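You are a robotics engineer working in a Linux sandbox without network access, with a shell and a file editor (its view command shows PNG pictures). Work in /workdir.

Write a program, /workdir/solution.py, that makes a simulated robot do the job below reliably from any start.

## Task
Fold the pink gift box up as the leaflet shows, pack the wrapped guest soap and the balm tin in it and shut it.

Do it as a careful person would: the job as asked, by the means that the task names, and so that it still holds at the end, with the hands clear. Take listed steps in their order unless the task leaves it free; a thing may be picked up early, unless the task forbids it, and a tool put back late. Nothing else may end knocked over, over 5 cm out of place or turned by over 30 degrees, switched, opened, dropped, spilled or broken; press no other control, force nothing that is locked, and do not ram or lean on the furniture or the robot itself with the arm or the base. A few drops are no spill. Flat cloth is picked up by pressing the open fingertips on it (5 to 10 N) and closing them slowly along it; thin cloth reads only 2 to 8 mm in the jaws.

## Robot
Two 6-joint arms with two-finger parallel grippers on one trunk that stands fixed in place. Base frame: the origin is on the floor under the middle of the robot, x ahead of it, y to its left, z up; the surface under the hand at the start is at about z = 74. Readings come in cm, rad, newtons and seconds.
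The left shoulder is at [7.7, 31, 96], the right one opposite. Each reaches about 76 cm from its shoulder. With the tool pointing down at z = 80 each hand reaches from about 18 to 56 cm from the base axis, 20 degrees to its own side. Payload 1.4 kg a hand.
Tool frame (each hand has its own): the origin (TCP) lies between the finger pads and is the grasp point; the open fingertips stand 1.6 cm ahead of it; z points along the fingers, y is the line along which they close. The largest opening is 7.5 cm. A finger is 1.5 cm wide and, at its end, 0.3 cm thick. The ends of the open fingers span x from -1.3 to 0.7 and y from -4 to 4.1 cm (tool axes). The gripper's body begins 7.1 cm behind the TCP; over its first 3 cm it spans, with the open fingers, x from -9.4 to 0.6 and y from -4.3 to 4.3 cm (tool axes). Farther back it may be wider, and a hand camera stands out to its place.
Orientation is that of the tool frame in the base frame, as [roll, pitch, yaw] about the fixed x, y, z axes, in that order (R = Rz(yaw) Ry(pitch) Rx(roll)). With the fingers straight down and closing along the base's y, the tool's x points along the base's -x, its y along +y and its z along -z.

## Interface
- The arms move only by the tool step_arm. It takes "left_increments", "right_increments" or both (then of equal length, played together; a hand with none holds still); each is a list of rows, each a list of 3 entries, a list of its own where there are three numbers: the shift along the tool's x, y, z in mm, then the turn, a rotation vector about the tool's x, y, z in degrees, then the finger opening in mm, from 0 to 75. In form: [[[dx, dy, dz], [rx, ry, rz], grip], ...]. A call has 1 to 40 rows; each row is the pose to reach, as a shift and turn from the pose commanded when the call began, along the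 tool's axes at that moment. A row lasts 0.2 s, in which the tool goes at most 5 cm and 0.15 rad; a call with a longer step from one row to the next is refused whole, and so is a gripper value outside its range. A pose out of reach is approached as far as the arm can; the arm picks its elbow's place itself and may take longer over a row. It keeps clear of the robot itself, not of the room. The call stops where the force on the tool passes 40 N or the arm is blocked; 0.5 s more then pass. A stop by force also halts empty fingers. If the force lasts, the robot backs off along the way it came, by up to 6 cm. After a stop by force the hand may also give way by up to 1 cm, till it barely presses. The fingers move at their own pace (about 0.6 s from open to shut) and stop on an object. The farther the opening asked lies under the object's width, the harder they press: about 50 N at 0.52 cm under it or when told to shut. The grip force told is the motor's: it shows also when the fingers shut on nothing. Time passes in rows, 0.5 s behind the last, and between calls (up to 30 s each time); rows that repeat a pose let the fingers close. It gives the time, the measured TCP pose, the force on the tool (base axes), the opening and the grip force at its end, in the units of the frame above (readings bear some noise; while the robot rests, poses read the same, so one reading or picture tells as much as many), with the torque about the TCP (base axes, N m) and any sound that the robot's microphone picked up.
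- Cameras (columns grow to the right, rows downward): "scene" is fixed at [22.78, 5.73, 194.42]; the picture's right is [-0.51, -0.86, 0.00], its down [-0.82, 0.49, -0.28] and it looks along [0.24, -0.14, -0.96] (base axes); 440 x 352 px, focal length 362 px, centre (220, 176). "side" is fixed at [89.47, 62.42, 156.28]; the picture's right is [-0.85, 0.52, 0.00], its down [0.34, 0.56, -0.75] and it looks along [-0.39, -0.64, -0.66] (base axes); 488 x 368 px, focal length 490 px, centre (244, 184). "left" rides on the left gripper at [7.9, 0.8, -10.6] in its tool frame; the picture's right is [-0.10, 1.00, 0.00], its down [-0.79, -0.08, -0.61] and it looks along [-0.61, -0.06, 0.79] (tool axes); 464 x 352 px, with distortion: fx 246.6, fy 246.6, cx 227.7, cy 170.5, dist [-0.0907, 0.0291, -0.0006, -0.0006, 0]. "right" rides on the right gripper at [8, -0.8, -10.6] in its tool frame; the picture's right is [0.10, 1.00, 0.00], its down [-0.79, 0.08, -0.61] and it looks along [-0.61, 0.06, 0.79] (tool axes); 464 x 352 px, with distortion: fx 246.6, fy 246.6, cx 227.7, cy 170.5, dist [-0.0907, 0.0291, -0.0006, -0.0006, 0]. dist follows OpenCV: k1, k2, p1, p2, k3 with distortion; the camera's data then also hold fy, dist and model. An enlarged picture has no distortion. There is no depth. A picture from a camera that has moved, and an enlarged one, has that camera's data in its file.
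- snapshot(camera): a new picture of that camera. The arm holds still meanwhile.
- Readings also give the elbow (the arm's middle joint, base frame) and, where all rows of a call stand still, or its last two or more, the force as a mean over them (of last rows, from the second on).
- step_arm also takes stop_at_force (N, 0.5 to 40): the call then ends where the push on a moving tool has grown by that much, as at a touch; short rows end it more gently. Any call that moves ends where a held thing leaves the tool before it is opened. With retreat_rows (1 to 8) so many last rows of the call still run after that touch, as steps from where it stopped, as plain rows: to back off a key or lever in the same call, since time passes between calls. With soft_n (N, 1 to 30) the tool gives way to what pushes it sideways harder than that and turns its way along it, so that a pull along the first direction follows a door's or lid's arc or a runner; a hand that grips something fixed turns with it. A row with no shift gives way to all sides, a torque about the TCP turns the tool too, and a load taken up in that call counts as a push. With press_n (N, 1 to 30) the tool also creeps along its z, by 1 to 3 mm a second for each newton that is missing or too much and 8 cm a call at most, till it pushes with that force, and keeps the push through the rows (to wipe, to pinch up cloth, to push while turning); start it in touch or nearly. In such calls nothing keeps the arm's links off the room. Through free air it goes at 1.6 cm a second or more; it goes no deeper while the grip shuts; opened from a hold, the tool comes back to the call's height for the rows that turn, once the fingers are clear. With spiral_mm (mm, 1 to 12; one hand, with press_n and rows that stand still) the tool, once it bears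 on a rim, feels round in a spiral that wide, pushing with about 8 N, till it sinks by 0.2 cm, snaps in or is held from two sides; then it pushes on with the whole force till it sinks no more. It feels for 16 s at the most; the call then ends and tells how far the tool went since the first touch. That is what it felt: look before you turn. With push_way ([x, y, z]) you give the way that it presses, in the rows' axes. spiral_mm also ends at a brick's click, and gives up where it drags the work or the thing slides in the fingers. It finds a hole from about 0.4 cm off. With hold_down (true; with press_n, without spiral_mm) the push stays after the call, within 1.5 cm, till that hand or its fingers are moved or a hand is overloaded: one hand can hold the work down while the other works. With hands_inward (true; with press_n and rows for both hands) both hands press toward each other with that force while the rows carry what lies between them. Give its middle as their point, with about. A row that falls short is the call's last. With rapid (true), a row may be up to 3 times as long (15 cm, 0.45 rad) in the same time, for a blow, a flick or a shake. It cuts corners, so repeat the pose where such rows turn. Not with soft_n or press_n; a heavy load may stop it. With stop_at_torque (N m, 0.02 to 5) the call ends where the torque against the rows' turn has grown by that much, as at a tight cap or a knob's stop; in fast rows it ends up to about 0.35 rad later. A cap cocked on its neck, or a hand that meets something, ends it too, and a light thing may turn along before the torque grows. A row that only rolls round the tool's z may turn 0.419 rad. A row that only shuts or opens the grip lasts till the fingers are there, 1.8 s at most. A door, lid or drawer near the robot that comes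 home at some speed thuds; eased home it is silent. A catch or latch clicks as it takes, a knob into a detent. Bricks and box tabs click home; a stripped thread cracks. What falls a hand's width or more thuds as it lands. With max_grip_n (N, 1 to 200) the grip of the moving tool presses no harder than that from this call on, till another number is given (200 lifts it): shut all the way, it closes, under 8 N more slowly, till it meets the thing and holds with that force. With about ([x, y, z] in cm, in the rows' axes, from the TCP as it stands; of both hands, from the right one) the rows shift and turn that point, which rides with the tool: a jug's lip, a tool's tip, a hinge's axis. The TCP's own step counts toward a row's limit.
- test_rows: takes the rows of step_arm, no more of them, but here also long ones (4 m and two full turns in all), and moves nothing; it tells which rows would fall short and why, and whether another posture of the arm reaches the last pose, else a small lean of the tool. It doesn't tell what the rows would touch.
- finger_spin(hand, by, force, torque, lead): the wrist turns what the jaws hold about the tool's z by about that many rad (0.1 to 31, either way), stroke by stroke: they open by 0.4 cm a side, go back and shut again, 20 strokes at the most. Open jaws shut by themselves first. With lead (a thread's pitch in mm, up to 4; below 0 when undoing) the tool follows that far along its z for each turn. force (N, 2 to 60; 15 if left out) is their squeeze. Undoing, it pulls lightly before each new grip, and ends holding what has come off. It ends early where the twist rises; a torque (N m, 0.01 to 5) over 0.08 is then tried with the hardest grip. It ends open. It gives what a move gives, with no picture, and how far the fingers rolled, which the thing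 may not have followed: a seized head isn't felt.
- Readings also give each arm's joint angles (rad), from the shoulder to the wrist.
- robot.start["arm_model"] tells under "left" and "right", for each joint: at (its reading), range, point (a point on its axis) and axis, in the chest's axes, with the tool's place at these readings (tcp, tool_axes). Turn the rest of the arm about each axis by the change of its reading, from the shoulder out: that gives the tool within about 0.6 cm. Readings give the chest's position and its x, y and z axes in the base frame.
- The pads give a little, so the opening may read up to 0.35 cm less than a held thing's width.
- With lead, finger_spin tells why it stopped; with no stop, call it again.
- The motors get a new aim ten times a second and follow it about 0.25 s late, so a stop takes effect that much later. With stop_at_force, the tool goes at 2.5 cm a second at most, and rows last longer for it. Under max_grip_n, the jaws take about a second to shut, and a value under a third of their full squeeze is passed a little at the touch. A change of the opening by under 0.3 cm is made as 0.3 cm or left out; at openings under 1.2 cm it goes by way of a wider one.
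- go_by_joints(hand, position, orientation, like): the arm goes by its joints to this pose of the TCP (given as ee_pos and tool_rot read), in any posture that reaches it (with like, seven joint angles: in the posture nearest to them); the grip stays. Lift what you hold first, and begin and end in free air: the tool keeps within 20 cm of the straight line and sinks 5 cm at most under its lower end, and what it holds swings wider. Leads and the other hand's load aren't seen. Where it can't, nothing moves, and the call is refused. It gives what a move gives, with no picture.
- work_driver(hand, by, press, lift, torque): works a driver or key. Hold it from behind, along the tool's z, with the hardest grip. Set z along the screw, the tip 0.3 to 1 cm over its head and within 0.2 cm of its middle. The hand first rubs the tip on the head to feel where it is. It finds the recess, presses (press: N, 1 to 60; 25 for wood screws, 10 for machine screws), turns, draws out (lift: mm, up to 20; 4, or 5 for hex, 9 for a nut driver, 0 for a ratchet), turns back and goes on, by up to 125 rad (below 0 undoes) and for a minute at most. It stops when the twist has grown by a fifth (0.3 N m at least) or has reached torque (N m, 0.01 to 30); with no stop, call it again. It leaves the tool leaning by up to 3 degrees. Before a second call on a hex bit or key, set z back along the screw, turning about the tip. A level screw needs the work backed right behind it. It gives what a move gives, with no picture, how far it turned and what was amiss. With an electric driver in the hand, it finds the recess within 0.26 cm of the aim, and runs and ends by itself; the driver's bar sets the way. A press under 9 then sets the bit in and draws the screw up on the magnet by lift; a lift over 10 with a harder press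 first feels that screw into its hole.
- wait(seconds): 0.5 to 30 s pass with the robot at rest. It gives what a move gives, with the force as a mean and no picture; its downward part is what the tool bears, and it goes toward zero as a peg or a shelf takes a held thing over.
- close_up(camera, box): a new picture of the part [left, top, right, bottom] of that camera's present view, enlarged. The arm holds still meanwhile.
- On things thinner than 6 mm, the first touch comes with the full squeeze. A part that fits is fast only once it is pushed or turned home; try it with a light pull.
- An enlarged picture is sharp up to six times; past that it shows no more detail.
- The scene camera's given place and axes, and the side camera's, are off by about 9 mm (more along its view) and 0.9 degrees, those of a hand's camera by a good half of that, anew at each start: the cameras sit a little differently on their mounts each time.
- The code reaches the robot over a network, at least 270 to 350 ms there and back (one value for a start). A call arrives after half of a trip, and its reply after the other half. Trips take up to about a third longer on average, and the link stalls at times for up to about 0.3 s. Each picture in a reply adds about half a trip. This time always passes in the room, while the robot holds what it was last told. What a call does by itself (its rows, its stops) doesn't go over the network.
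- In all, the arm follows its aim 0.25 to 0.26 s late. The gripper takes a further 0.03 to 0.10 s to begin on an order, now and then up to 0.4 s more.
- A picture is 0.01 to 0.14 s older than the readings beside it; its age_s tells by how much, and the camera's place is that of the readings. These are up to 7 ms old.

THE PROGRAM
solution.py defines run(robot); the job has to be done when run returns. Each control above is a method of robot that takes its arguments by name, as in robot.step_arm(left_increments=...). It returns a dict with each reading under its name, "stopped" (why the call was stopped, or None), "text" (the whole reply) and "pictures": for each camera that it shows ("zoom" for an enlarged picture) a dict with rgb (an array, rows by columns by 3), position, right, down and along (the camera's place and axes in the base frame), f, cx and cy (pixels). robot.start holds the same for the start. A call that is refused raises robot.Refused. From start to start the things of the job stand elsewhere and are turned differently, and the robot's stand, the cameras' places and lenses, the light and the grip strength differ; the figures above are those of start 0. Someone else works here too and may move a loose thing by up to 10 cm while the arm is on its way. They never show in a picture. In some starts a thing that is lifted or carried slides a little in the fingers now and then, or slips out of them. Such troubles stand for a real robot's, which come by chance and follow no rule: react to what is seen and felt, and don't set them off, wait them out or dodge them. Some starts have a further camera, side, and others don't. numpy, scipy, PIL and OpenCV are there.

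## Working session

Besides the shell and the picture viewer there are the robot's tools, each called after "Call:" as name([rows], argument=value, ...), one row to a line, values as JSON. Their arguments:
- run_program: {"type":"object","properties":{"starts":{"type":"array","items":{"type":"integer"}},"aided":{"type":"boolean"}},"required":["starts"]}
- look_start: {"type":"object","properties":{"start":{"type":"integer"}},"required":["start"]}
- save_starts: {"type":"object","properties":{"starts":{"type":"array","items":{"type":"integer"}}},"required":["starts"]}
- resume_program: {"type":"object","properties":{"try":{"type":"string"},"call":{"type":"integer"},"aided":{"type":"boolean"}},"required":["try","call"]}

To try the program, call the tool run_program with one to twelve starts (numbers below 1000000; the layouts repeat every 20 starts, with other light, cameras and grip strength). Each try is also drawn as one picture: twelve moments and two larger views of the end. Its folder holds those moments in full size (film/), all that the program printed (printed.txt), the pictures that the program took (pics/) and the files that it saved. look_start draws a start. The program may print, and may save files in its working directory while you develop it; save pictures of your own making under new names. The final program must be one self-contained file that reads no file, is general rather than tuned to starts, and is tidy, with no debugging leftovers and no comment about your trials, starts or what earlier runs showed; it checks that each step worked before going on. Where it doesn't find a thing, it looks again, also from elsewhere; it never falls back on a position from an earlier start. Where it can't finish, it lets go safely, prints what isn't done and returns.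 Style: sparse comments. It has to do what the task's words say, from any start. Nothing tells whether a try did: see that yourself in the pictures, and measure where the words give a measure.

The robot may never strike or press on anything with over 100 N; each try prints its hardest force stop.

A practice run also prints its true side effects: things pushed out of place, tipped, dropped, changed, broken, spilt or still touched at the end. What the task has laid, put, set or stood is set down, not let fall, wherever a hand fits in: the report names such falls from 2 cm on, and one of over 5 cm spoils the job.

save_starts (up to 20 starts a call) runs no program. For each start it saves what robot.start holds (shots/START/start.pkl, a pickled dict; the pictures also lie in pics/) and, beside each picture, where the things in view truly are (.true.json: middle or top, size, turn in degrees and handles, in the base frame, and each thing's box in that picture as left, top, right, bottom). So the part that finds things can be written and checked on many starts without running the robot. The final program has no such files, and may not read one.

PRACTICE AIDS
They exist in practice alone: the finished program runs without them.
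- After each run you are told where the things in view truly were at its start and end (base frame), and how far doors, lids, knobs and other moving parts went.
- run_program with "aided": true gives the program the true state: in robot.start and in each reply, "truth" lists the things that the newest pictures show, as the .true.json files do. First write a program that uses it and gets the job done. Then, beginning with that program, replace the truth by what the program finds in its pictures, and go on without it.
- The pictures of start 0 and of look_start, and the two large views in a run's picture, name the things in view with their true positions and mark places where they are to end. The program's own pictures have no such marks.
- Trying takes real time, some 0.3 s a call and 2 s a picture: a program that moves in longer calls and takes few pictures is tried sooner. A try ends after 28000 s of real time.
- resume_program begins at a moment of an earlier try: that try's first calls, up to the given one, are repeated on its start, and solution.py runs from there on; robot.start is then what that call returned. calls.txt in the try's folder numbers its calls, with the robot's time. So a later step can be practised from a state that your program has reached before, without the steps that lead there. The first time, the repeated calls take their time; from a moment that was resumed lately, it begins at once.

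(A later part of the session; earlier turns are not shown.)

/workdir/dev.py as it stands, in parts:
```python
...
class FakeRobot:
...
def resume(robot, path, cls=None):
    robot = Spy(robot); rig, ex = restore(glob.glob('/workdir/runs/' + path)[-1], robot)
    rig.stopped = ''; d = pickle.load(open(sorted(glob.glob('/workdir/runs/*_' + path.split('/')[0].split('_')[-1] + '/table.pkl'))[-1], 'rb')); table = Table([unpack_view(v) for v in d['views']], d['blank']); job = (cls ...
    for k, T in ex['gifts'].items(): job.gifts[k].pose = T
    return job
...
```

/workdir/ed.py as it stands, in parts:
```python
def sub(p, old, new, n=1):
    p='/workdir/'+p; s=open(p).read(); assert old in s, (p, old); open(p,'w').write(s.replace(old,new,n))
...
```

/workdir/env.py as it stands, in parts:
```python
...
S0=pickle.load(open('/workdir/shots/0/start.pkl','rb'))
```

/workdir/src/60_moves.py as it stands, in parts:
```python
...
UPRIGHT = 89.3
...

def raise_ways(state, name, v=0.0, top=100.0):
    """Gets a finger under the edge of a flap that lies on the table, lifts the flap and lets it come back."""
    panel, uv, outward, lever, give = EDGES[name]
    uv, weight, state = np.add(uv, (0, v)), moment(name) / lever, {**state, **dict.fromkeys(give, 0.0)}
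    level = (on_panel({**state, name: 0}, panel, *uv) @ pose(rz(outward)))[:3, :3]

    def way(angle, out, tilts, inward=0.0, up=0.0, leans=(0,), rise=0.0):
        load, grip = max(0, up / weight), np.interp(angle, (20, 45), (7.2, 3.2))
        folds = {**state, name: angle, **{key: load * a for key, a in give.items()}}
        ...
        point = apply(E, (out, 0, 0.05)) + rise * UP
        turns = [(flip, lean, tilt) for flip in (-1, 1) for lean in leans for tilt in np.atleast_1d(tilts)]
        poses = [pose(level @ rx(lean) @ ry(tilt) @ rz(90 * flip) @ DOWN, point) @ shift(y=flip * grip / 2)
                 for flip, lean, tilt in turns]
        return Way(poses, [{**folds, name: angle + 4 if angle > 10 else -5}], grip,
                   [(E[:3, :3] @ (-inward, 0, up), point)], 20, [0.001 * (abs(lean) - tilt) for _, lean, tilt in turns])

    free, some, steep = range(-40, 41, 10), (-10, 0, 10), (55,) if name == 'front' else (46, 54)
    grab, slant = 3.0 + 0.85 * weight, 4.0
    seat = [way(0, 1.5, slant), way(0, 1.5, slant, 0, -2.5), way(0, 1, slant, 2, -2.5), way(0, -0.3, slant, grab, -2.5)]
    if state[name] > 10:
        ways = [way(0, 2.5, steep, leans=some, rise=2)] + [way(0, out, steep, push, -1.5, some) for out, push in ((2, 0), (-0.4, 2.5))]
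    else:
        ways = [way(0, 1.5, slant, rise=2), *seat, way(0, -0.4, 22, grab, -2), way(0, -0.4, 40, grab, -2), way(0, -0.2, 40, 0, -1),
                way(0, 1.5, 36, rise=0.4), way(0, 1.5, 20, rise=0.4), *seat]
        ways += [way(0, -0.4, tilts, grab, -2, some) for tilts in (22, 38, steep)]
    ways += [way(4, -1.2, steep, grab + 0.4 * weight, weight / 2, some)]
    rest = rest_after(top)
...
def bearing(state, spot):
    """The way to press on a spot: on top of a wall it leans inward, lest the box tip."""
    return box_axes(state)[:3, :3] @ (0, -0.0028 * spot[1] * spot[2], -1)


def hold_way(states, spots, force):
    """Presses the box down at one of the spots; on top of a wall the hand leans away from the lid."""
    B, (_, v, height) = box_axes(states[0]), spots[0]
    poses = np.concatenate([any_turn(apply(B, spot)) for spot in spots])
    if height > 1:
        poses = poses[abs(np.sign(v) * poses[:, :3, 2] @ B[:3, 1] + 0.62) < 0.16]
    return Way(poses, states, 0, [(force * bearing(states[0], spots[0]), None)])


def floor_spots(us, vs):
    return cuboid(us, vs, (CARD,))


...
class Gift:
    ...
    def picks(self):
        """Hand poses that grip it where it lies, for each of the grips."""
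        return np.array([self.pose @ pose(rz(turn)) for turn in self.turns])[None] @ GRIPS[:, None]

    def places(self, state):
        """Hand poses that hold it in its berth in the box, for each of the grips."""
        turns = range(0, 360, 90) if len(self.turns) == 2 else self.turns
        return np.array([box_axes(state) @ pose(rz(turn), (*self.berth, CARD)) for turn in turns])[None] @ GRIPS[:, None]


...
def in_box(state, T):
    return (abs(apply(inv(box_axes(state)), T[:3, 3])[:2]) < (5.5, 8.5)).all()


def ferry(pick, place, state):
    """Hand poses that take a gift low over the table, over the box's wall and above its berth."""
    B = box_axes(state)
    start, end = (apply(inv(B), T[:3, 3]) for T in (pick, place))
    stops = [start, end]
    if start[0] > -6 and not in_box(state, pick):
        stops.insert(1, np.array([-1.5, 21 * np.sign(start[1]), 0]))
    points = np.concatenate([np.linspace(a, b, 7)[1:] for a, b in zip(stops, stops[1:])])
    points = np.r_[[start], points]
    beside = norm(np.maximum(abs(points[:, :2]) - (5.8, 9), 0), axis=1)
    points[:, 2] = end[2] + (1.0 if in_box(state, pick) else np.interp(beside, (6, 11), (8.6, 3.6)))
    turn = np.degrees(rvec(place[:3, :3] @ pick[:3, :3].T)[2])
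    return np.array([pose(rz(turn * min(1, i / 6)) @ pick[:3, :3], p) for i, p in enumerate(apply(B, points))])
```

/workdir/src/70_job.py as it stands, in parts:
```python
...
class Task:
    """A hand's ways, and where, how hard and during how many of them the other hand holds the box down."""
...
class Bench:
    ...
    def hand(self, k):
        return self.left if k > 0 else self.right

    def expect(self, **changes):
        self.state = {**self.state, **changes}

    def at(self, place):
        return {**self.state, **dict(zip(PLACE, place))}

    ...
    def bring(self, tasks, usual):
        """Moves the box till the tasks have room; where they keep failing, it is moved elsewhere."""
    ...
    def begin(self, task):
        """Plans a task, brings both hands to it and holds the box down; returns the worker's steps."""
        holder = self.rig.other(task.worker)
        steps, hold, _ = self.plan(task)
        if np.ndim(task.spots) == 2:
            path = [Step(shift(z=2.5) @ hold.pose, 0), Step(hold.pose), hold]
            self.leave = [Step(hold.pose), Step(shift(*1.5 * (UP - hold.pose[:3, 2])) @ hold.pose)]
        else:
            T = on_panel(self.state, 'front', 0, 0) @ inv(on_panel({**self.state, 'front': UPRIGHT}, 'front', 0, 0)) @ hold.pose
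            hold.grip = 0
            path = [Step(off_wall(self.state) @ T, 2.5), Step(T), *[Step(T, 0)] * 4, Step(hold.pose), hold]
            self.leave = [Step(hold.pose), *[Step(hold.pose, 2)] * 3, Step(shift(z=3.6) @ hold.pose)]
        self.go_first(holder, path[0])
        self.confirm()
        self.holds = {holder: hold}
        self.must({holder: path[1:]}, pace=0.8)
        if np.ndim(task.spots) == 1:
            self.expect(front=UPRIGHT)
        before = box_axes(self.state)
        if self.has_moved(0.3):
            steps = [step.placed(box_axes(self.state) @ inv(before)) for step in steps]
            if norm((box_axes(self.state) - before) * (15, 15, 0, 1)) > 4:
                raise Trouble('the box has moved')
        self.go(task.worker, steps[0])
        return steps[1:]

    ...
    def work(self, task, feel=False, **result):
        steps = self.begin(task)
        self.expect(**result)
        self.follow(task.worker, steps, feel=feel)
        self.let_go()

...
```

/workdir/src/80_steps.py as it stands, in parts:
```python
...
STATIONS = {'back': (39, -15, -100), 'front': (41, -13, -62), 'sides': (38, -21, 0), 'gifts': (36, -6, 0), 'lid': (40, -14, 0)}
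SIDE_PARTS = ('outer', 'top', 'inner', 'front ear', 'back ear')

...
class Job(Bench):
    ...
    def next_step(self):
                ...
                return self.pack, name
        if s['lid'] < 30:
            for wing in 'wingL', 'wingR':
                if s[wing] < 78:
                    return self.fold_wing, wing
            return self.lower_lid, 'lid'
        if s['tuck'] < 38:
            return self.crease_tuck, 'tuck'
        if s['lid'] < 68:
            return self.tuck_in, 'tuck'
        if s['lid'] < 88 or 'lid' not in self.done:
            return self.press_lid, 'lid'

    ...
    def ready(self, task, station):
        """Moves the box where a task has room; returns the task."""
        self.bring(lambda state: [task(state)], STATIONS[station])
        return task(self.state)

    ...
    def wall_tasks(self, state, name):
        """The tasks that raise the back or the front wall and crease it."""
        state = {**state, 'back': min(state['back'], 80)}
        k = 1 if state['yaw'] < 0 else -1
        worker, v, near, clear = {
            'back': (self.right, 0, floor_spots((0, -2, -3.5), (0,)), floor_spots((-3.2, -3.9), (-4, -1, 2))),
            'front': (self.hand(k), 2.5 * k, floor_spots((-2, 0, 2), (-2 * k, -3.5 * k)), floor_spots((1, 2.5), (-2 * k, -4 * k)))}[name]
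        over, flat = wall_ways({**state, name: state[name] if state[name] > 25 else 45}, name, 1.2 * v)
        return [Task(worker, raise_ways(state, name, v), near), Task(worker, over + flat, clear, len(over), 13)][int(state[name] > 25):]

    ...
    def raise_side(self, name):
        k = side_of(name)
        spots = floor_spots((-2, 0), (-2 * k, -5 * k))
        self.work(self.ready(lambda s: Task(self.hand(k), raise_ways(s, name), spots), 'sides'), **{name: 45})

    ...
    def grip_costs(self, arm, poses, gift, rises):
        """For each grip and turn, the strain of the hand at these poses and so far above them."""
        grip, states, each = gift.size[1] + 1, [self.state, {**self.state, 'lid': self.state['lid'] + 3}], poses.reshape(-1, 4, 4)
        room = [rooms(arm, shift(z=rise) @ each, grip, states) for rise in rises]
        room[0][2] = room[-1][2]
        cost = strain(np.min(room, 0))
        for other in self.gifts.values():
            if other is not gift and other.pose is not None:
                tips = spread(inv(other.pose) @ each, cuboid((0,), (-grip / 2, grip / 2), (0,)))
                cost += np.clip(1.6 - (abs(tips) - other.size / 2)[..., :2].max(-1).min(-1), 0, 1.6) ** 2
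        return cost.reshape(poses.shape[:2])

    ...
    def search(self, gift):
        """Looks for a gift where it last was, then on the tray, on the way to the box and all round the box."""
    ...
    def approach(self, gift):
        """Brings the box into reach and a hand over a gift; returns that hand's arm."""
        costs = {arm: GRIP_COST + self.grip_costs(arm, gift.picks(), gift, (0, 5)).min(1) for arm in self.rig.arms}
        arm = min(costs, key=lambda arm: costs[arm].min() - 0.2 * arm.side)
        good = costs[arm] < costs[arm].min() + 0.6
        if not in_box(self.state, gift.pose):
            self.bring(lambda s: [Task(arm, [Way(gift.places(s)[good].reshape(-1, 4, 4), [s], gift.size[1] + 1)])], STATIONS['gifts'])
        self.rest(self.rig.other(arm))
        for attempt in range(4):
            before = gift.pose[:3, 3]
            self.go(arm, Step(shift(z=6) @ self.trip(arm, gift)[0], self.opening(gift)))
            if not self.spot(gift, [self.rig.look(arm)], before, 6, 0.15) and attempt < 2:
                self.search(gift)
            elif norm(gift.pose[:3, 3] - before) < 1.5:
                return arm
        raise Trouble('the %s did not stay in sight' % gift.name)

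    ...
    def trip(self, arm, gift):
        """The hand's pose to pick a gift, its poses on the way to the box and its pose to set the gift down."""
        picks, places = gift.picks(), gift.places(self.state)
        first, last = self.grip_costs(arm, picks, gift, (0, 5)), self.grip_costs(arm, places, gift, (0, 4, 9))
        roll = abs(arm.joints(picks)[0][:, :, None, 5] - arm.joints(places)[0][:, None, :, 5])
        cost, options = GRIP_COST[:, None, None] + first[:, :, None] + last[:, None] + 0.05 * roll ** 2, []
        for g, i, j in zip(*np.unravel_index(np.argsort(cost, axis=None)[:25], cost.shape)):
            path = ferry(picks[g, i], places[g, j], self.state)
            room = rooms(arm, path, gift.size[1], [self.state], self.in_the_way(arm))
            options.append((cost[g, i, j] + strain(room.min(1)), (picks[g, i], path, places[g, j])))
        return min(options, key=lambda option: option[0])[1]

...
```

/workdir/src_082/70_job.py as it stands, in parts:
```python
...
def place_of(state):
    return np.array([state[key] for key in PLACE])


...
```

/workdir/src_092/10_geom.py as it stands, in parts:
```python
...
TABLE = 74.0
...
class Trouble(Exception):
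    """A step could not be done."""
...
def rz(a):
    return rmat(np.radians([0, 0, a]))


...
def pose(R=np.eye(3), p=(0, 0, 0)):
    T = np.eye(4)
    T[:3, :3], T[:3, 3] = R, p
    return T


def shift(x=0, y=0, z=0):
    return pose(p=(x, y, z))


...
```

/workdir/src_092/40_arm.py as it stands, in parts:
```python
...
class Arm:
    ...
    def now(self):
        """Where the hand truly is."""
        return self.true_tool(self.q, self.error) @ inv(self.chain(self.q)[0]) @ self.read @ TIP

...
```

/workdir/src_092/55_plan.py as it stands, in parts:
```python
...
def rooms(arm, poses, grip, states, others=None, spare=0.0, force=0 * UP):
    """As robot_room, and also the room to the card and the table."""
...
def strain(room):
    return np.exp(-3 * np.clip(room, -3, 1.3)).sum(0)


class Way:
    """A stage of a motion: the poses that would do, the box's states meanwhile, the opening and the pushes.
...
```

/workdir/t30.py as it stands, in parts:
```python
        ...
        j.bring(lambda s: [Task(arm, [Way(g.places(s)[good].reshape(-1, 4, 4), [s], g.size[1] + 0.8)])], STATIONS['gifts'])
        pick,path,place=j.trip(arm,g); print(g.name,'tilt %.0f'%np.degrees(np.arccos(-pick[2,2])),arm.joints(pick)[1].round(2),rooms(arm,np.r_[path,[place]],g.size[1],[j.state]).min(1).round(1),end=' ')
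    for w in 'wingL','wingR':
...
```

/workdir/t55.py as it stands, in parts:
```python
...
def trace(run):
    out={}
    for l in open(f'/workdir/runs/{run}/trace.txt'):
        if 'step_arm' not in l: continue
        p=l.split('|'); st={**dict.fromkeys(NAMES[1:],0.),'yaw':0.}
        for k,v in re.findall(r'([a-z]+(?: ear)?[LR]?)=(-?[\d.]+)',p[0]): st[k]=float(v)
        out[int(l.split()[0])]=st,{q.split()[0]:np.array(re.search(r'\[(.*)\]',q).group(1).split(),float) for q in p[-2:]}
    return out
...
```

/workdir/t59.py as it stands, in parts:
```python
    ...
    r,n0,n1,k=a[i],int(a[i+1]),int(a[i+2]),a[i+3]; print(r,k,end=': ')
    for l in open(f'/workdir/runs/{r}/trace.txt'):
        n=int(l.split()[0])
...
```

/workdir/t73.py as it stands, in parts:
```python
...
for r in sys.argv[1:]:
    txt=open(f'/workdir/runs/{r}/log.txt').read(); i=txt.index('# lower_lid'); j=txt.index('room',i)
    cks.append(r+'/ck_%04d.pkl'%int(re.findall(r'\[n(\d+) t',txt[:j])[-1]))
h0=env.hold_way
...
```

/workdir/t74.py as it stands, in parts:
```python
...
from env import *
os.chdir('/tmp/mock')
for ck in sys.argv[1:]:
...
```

```bash
cd /workdir; export OMP_NUM_THREADS=1 OPENBLAS_NUM_THREADS=1; python - <<'E'
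from ed import *
p='src/60_moves.py'
sub(p,'def raise_ways(state, name, v=0.0, top=100.0):','def raise_ways(state, name, v, slant, top=100.0):')
sub(p,'    grab, slant = 3.0 + 0.85 * weight, 4.0\n','    grab = 3.0 + 0.85 * weight\n')
sub(p,'''B[:3, 1] + 0.62) < 0.16]
''','''B[:3, 1] + 0.62) < 0.16]
        states = states + [{**state, 'wingL': 80, 'wingR': 80} for state in states if state['lid'] < 40]
''')
sub(p,'''spot[2], -1)



''','''spot[2], -1)


''')
sub(p,'''def ferry(pick''','''def crowding(state, T):
    """The states that a hand at T keeps clear of: the lid may lean, and the box may stand nearer to a hand outside it."""
    toward = T[:2, 3] - place_of(state)[:2]
    x, y = place_of(state)[:2] + 2 * toward / (norm(toward) + 0.1) * (not in_box(state, T))
    return [state, {**state, 'x': x, 'y': y, 'lid': state['lid'] + 3}]


def ferry(pick''')
p='src/80_steps.py'
sub(p,'raise_ways(state, name, v), near)','raise_ways(state, name, v, SLANTS[self.failures % 3]), near)')
sub(p,'''        spots = floor_spots((-2, 0), (-2 * k, -5 * k))
        self.work(self.ready(lambda s: Task(self.hand(k), raise_ways(s, name), spots)''','''        spots, slant = floor_spots((-2, 0), (-2 * k, -5 * k)), SLANTS[self.failures % 3]
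        self.work(self.ready(lambda s: Task(self.hand(k), raise_ways(s, name, 0, slant), spots)''')
sub(p,"SIDE_PARTS = (","SLANTS = (4.0, 2.5, 5.5)\nSIDE_PARTS = (")
sub(p,"        if s['lid'] < 68:\n","        if s['lid'] < 68 and s['tuck'] < 88:\n")
sub(p,'''        grip, states, each = gift.size[1] + 1, [self.state, {**self.state, 'lid': self.state['lid'] + 3}], poses.reshape(-1, 4, 4)
        room = [rooms(arm, shift(z=rise) @ each, grip, states) for rise in rises]
        room[0][2] = room[-1][2]
        cost = strain(np.min(room, 0))
''','''        grip, each = gift.size[1] + 1, poses.reshape(-1, 4, 4)
        room = np.array([rooms(arm, shift(z=rise) @ each, grip, crowding(self.state, each[0])) for rise in rises])
        room[:, 2] = room[-1, 2]
        cost = strain(room.min(0))
''')
sub(p,'gift.picks(), gift, (0, 5))','gift.picks(), gift, (0, 3, 6))')
sub(p,'self.grip_costs(arm, picks, gift, (0, 5))','self.grip_costs(arm, picks, gift, (0, 3, 6))')
sub(p,'''        if not in_box(self.state, gift.pose):
            self.bring(lambda s: [Task(arm, [Way(gift.places(s)[good].reshape(-1, 4, 4), [s], gift.size[1] + 1)])], STATIONS['gifts'])
''','''
        def tasks(state):
            ends = gift.places(state)[good], shift(z=3.5) @ gift.picks()[good]
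            return [Task(arm, [Way(poses.reshape(-1, 4, 4), crowding(state, poses[0, 0]), gift.size[1] + 1)]) for poses in ends]

        if not in_box(self.state, gift.pose):
            self.bring(tasks, STATIONS['gifts'])
''')
p='src/70_job.py'
sub(p,'''            self.expect(front=UPRIGHT)
        before''','''            self.expect(front=UPRIGHT)
        elif hold.pose[2, 3] > TABLE + 3 and norm((holder.now() - hold.pose)[:3, 3]) > 1.8:
            raise Trouble('the finger slid off the wall')
        before''')
E
cat > t75.py <<'E'
import env
from env import *
os.chdir('/tmp/mock')
class Stop(Exception): pass
for r in sys.argv[1:]:
    txt=open(f'/workdir/runs/{r}/log.txt').read()
    for name in 'tin','soap':
        j=txt.index('# pack '+name); n=int(re.findall(r'\[n(\d+) t',txt[:j])[-1]); job=resume(FakeRobot(S0),r+'/ck_%04d.pkl'%n)
        l=[l for l in open(f'/workdir/runs/{r}/trace.txt') if int(l.split()[0])>=n+3][0]; m=re.search(name+r' \[([^\]]*)\] (\S+)',l); p=np.array(m[1].split(),float)
        g=job.gifts[name]; g.pose=job.rig.robot.T['gauge']['T']@pose(rz(float(m[2])),(*p[:2],74.4)); t=time.time()
        def carry(place): print('carry',place,end=' '); job.state=job.at(place)
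        job.carry=carry; job.observe=lambda:None; job.rest=lambda a:None; job.go=lambda a,s:None; job.spot=lambda *a:True; job.rig.look=lambda a:None
        print(r,name,place_of(job.state).round(),g.pose[:2,3].round(),end=' '); arm=job.approach(g); pick,path,place=job.trip(arm,g)
        print(arm.name,[rooms(arm,(shift(z=z)@pick)[None],7.2,[job.state])[3,0].round(1).item() for z in (0,3,6)],'tilt %.0f'%np.degrees(np.arccos(-pick[2,2])),rooms(arm,place[None],6,[job.state])[:,0].round(1),'t%.0f'%(time.time()-t))
E
python t75.py 092_start33 092_start22 092_start38 092_start34 091_start8
```

```text
092_start33 tin [ 40. -21.  -4.] [45.  4.] carry [ 36. -12.   0.] left [0.8, 1.2, 2.4] tilt 36 [3.3 1.4 2.  0.2] t1
092_start33 soap [ 35. -14.  -3.] [36.  8.] left [3.5, 3.7, 4.3] tilt 24 [2.2 1.4 2.  0.6] t0
092_start22 tin [ 37. -14.   6.] [32. 25.] left [4.1, 6.1, 8.1] tilt 30 [2.  2.4 2.  0.2] t1
092_start22 soap [ 37. -14.   6.] [40. 21.] left [5.9, 7.9, 9.1] tilt 19 [2.5 2.7 2.  0.2] t1
092_start38 tin [ 37. -15.  -2.] [23. 15.] left [4.1, 6.1, 8.1] tilt 30 [1.8 2.3 2.  0.2] t1
092_start38 soap [ 37. -16.  -2.] [32. 16.] left [5.9, 7.9, 9.0] tilt 19 [2.  2.7 2.  0.2] t0
092_start34 tin [ 36. -16.  -1.] [36. 34.] left [4.1, 6.1, 8.1] tilt 30 [1.3 1.4 2.  0.7] t1
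092_start34 soap [ 36. -16.  -1.] [39. 25.] left [5.9, 7.9, 9.9] tilt 19 [1.9 2.7 2.  0.2] t0
091_start8 tin [ 38. -21.   1.] [44. 27.] carry [36. -6.  0.] left [4.1, 6.1, 7.6] tilt 30 [4.7 1.4 2.  0.7] t1
091_start8 soap [36. -7.  0.] [36. 32.] left [4.9, 6.9, 8.9] tilt 24 [4.3 1.4 2.  0.6] t1Traceback (most recent call last):
  File "<stdin>", line 9, in <module>
  File "/workdir/ed.py", line 2, in sub
    p='/workdir/'+p; s=open(p).read(); assert old in s, (p, old); open(p,'w').write(s.replace(old,new,n))
                                              ^^^^^^^^
AssertionError: ('/workdir/src/60_moves.py', 'spot[2], -1)\n\n\n\n')
```

```bash
cd /workdir && ls && wc -l src/*.py && cat ed.py && cat mk.sh
```

```text
__pycache__
box0.py
cal.pkl
ck
dbg.py
dev.py
ed.py
env.py
ex
geo.py
kin0.py
lastp.py
layouts.pkl
lg.py
lib0.py
lint.py
mk.sh
ml.sh
mock.py
mont.py
pics
rect.py
res41.pkl
runs
shots
solution.py
src
src_082
src_086
src_087
src_088
src_091
src_092
src_old_ctx7
start0
t1.py
t10.py
t11.py
t12.py
t13.py
t14.py
t15.py
t16.py
t17.py
t18.py
t19.py
t2.py
t20.py
t21.py
t22.py
t23.py
t24.py
t25.py
t26.py
t27.py
t28.py
t3.py
t30.py
t31.py
t32.py
t33.py
t34.py
t35.py
t36.py
t37.py
t38.py
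t4.py
t40.py
t41.py
t42.py
t43.py
t44.py
t45.py
t46.py
t47.py
t48.py
t49.py
t5.py
t50.py
t51.py
t52.py
t53.py
t54.py
t55.py
t56.py
t57.py
t58.py
t59.py
t6.py
t60.py
t61.py
t62.py
t63.py
t64.py
t65.py
t66.py
t67.py
t68.py
t69.py
t7.py
t70.py
t71.py
t72.py
t73.py
t74.py
t75.py
t8.py
t9.py
tq.sh
tr.py
v
vis0.py
    90 src/10_geom.py
   126 src/20_box.py
   291 src/30_vision.py
   204 src/35_track.py
   196 src/40_arm.py
   248 src/50_rig.py
   204 src/55_plan.py
   394 src/60_moves.py
   365 src/70_job.py
   406 src/80_steps.py
    23 src/90_run.py
  2547 total
def sub(p, old, new, n=1):
    p='/workdir/'+p; s=open(p).read(); assert old in s, (p, old); open(p,'w').write(s.replace(old,new,n))
def between(p, a, b, new):
    p='/workdir/'+p; s=open(p).read(); i=s.index(a); j=s.index(b,i) if b else len(s); open(p,'w').write(s[:i]+new+s[j:])
#!/bin/bash
# mk.sh [experiment]: build solution.py
if [ -z "$1" ]; then cat src/*.py > solution.py; else (echo "import os; os.environ['OMP_NUM_THREADS']=os.environ['OPENBLAS_NUM_THREADS']='1'"; cat src/[1-9]*.py dev.py ex/$1.py) > solution.py; fi
python -m py_compile solution.py
python /workdir/lint.py
```

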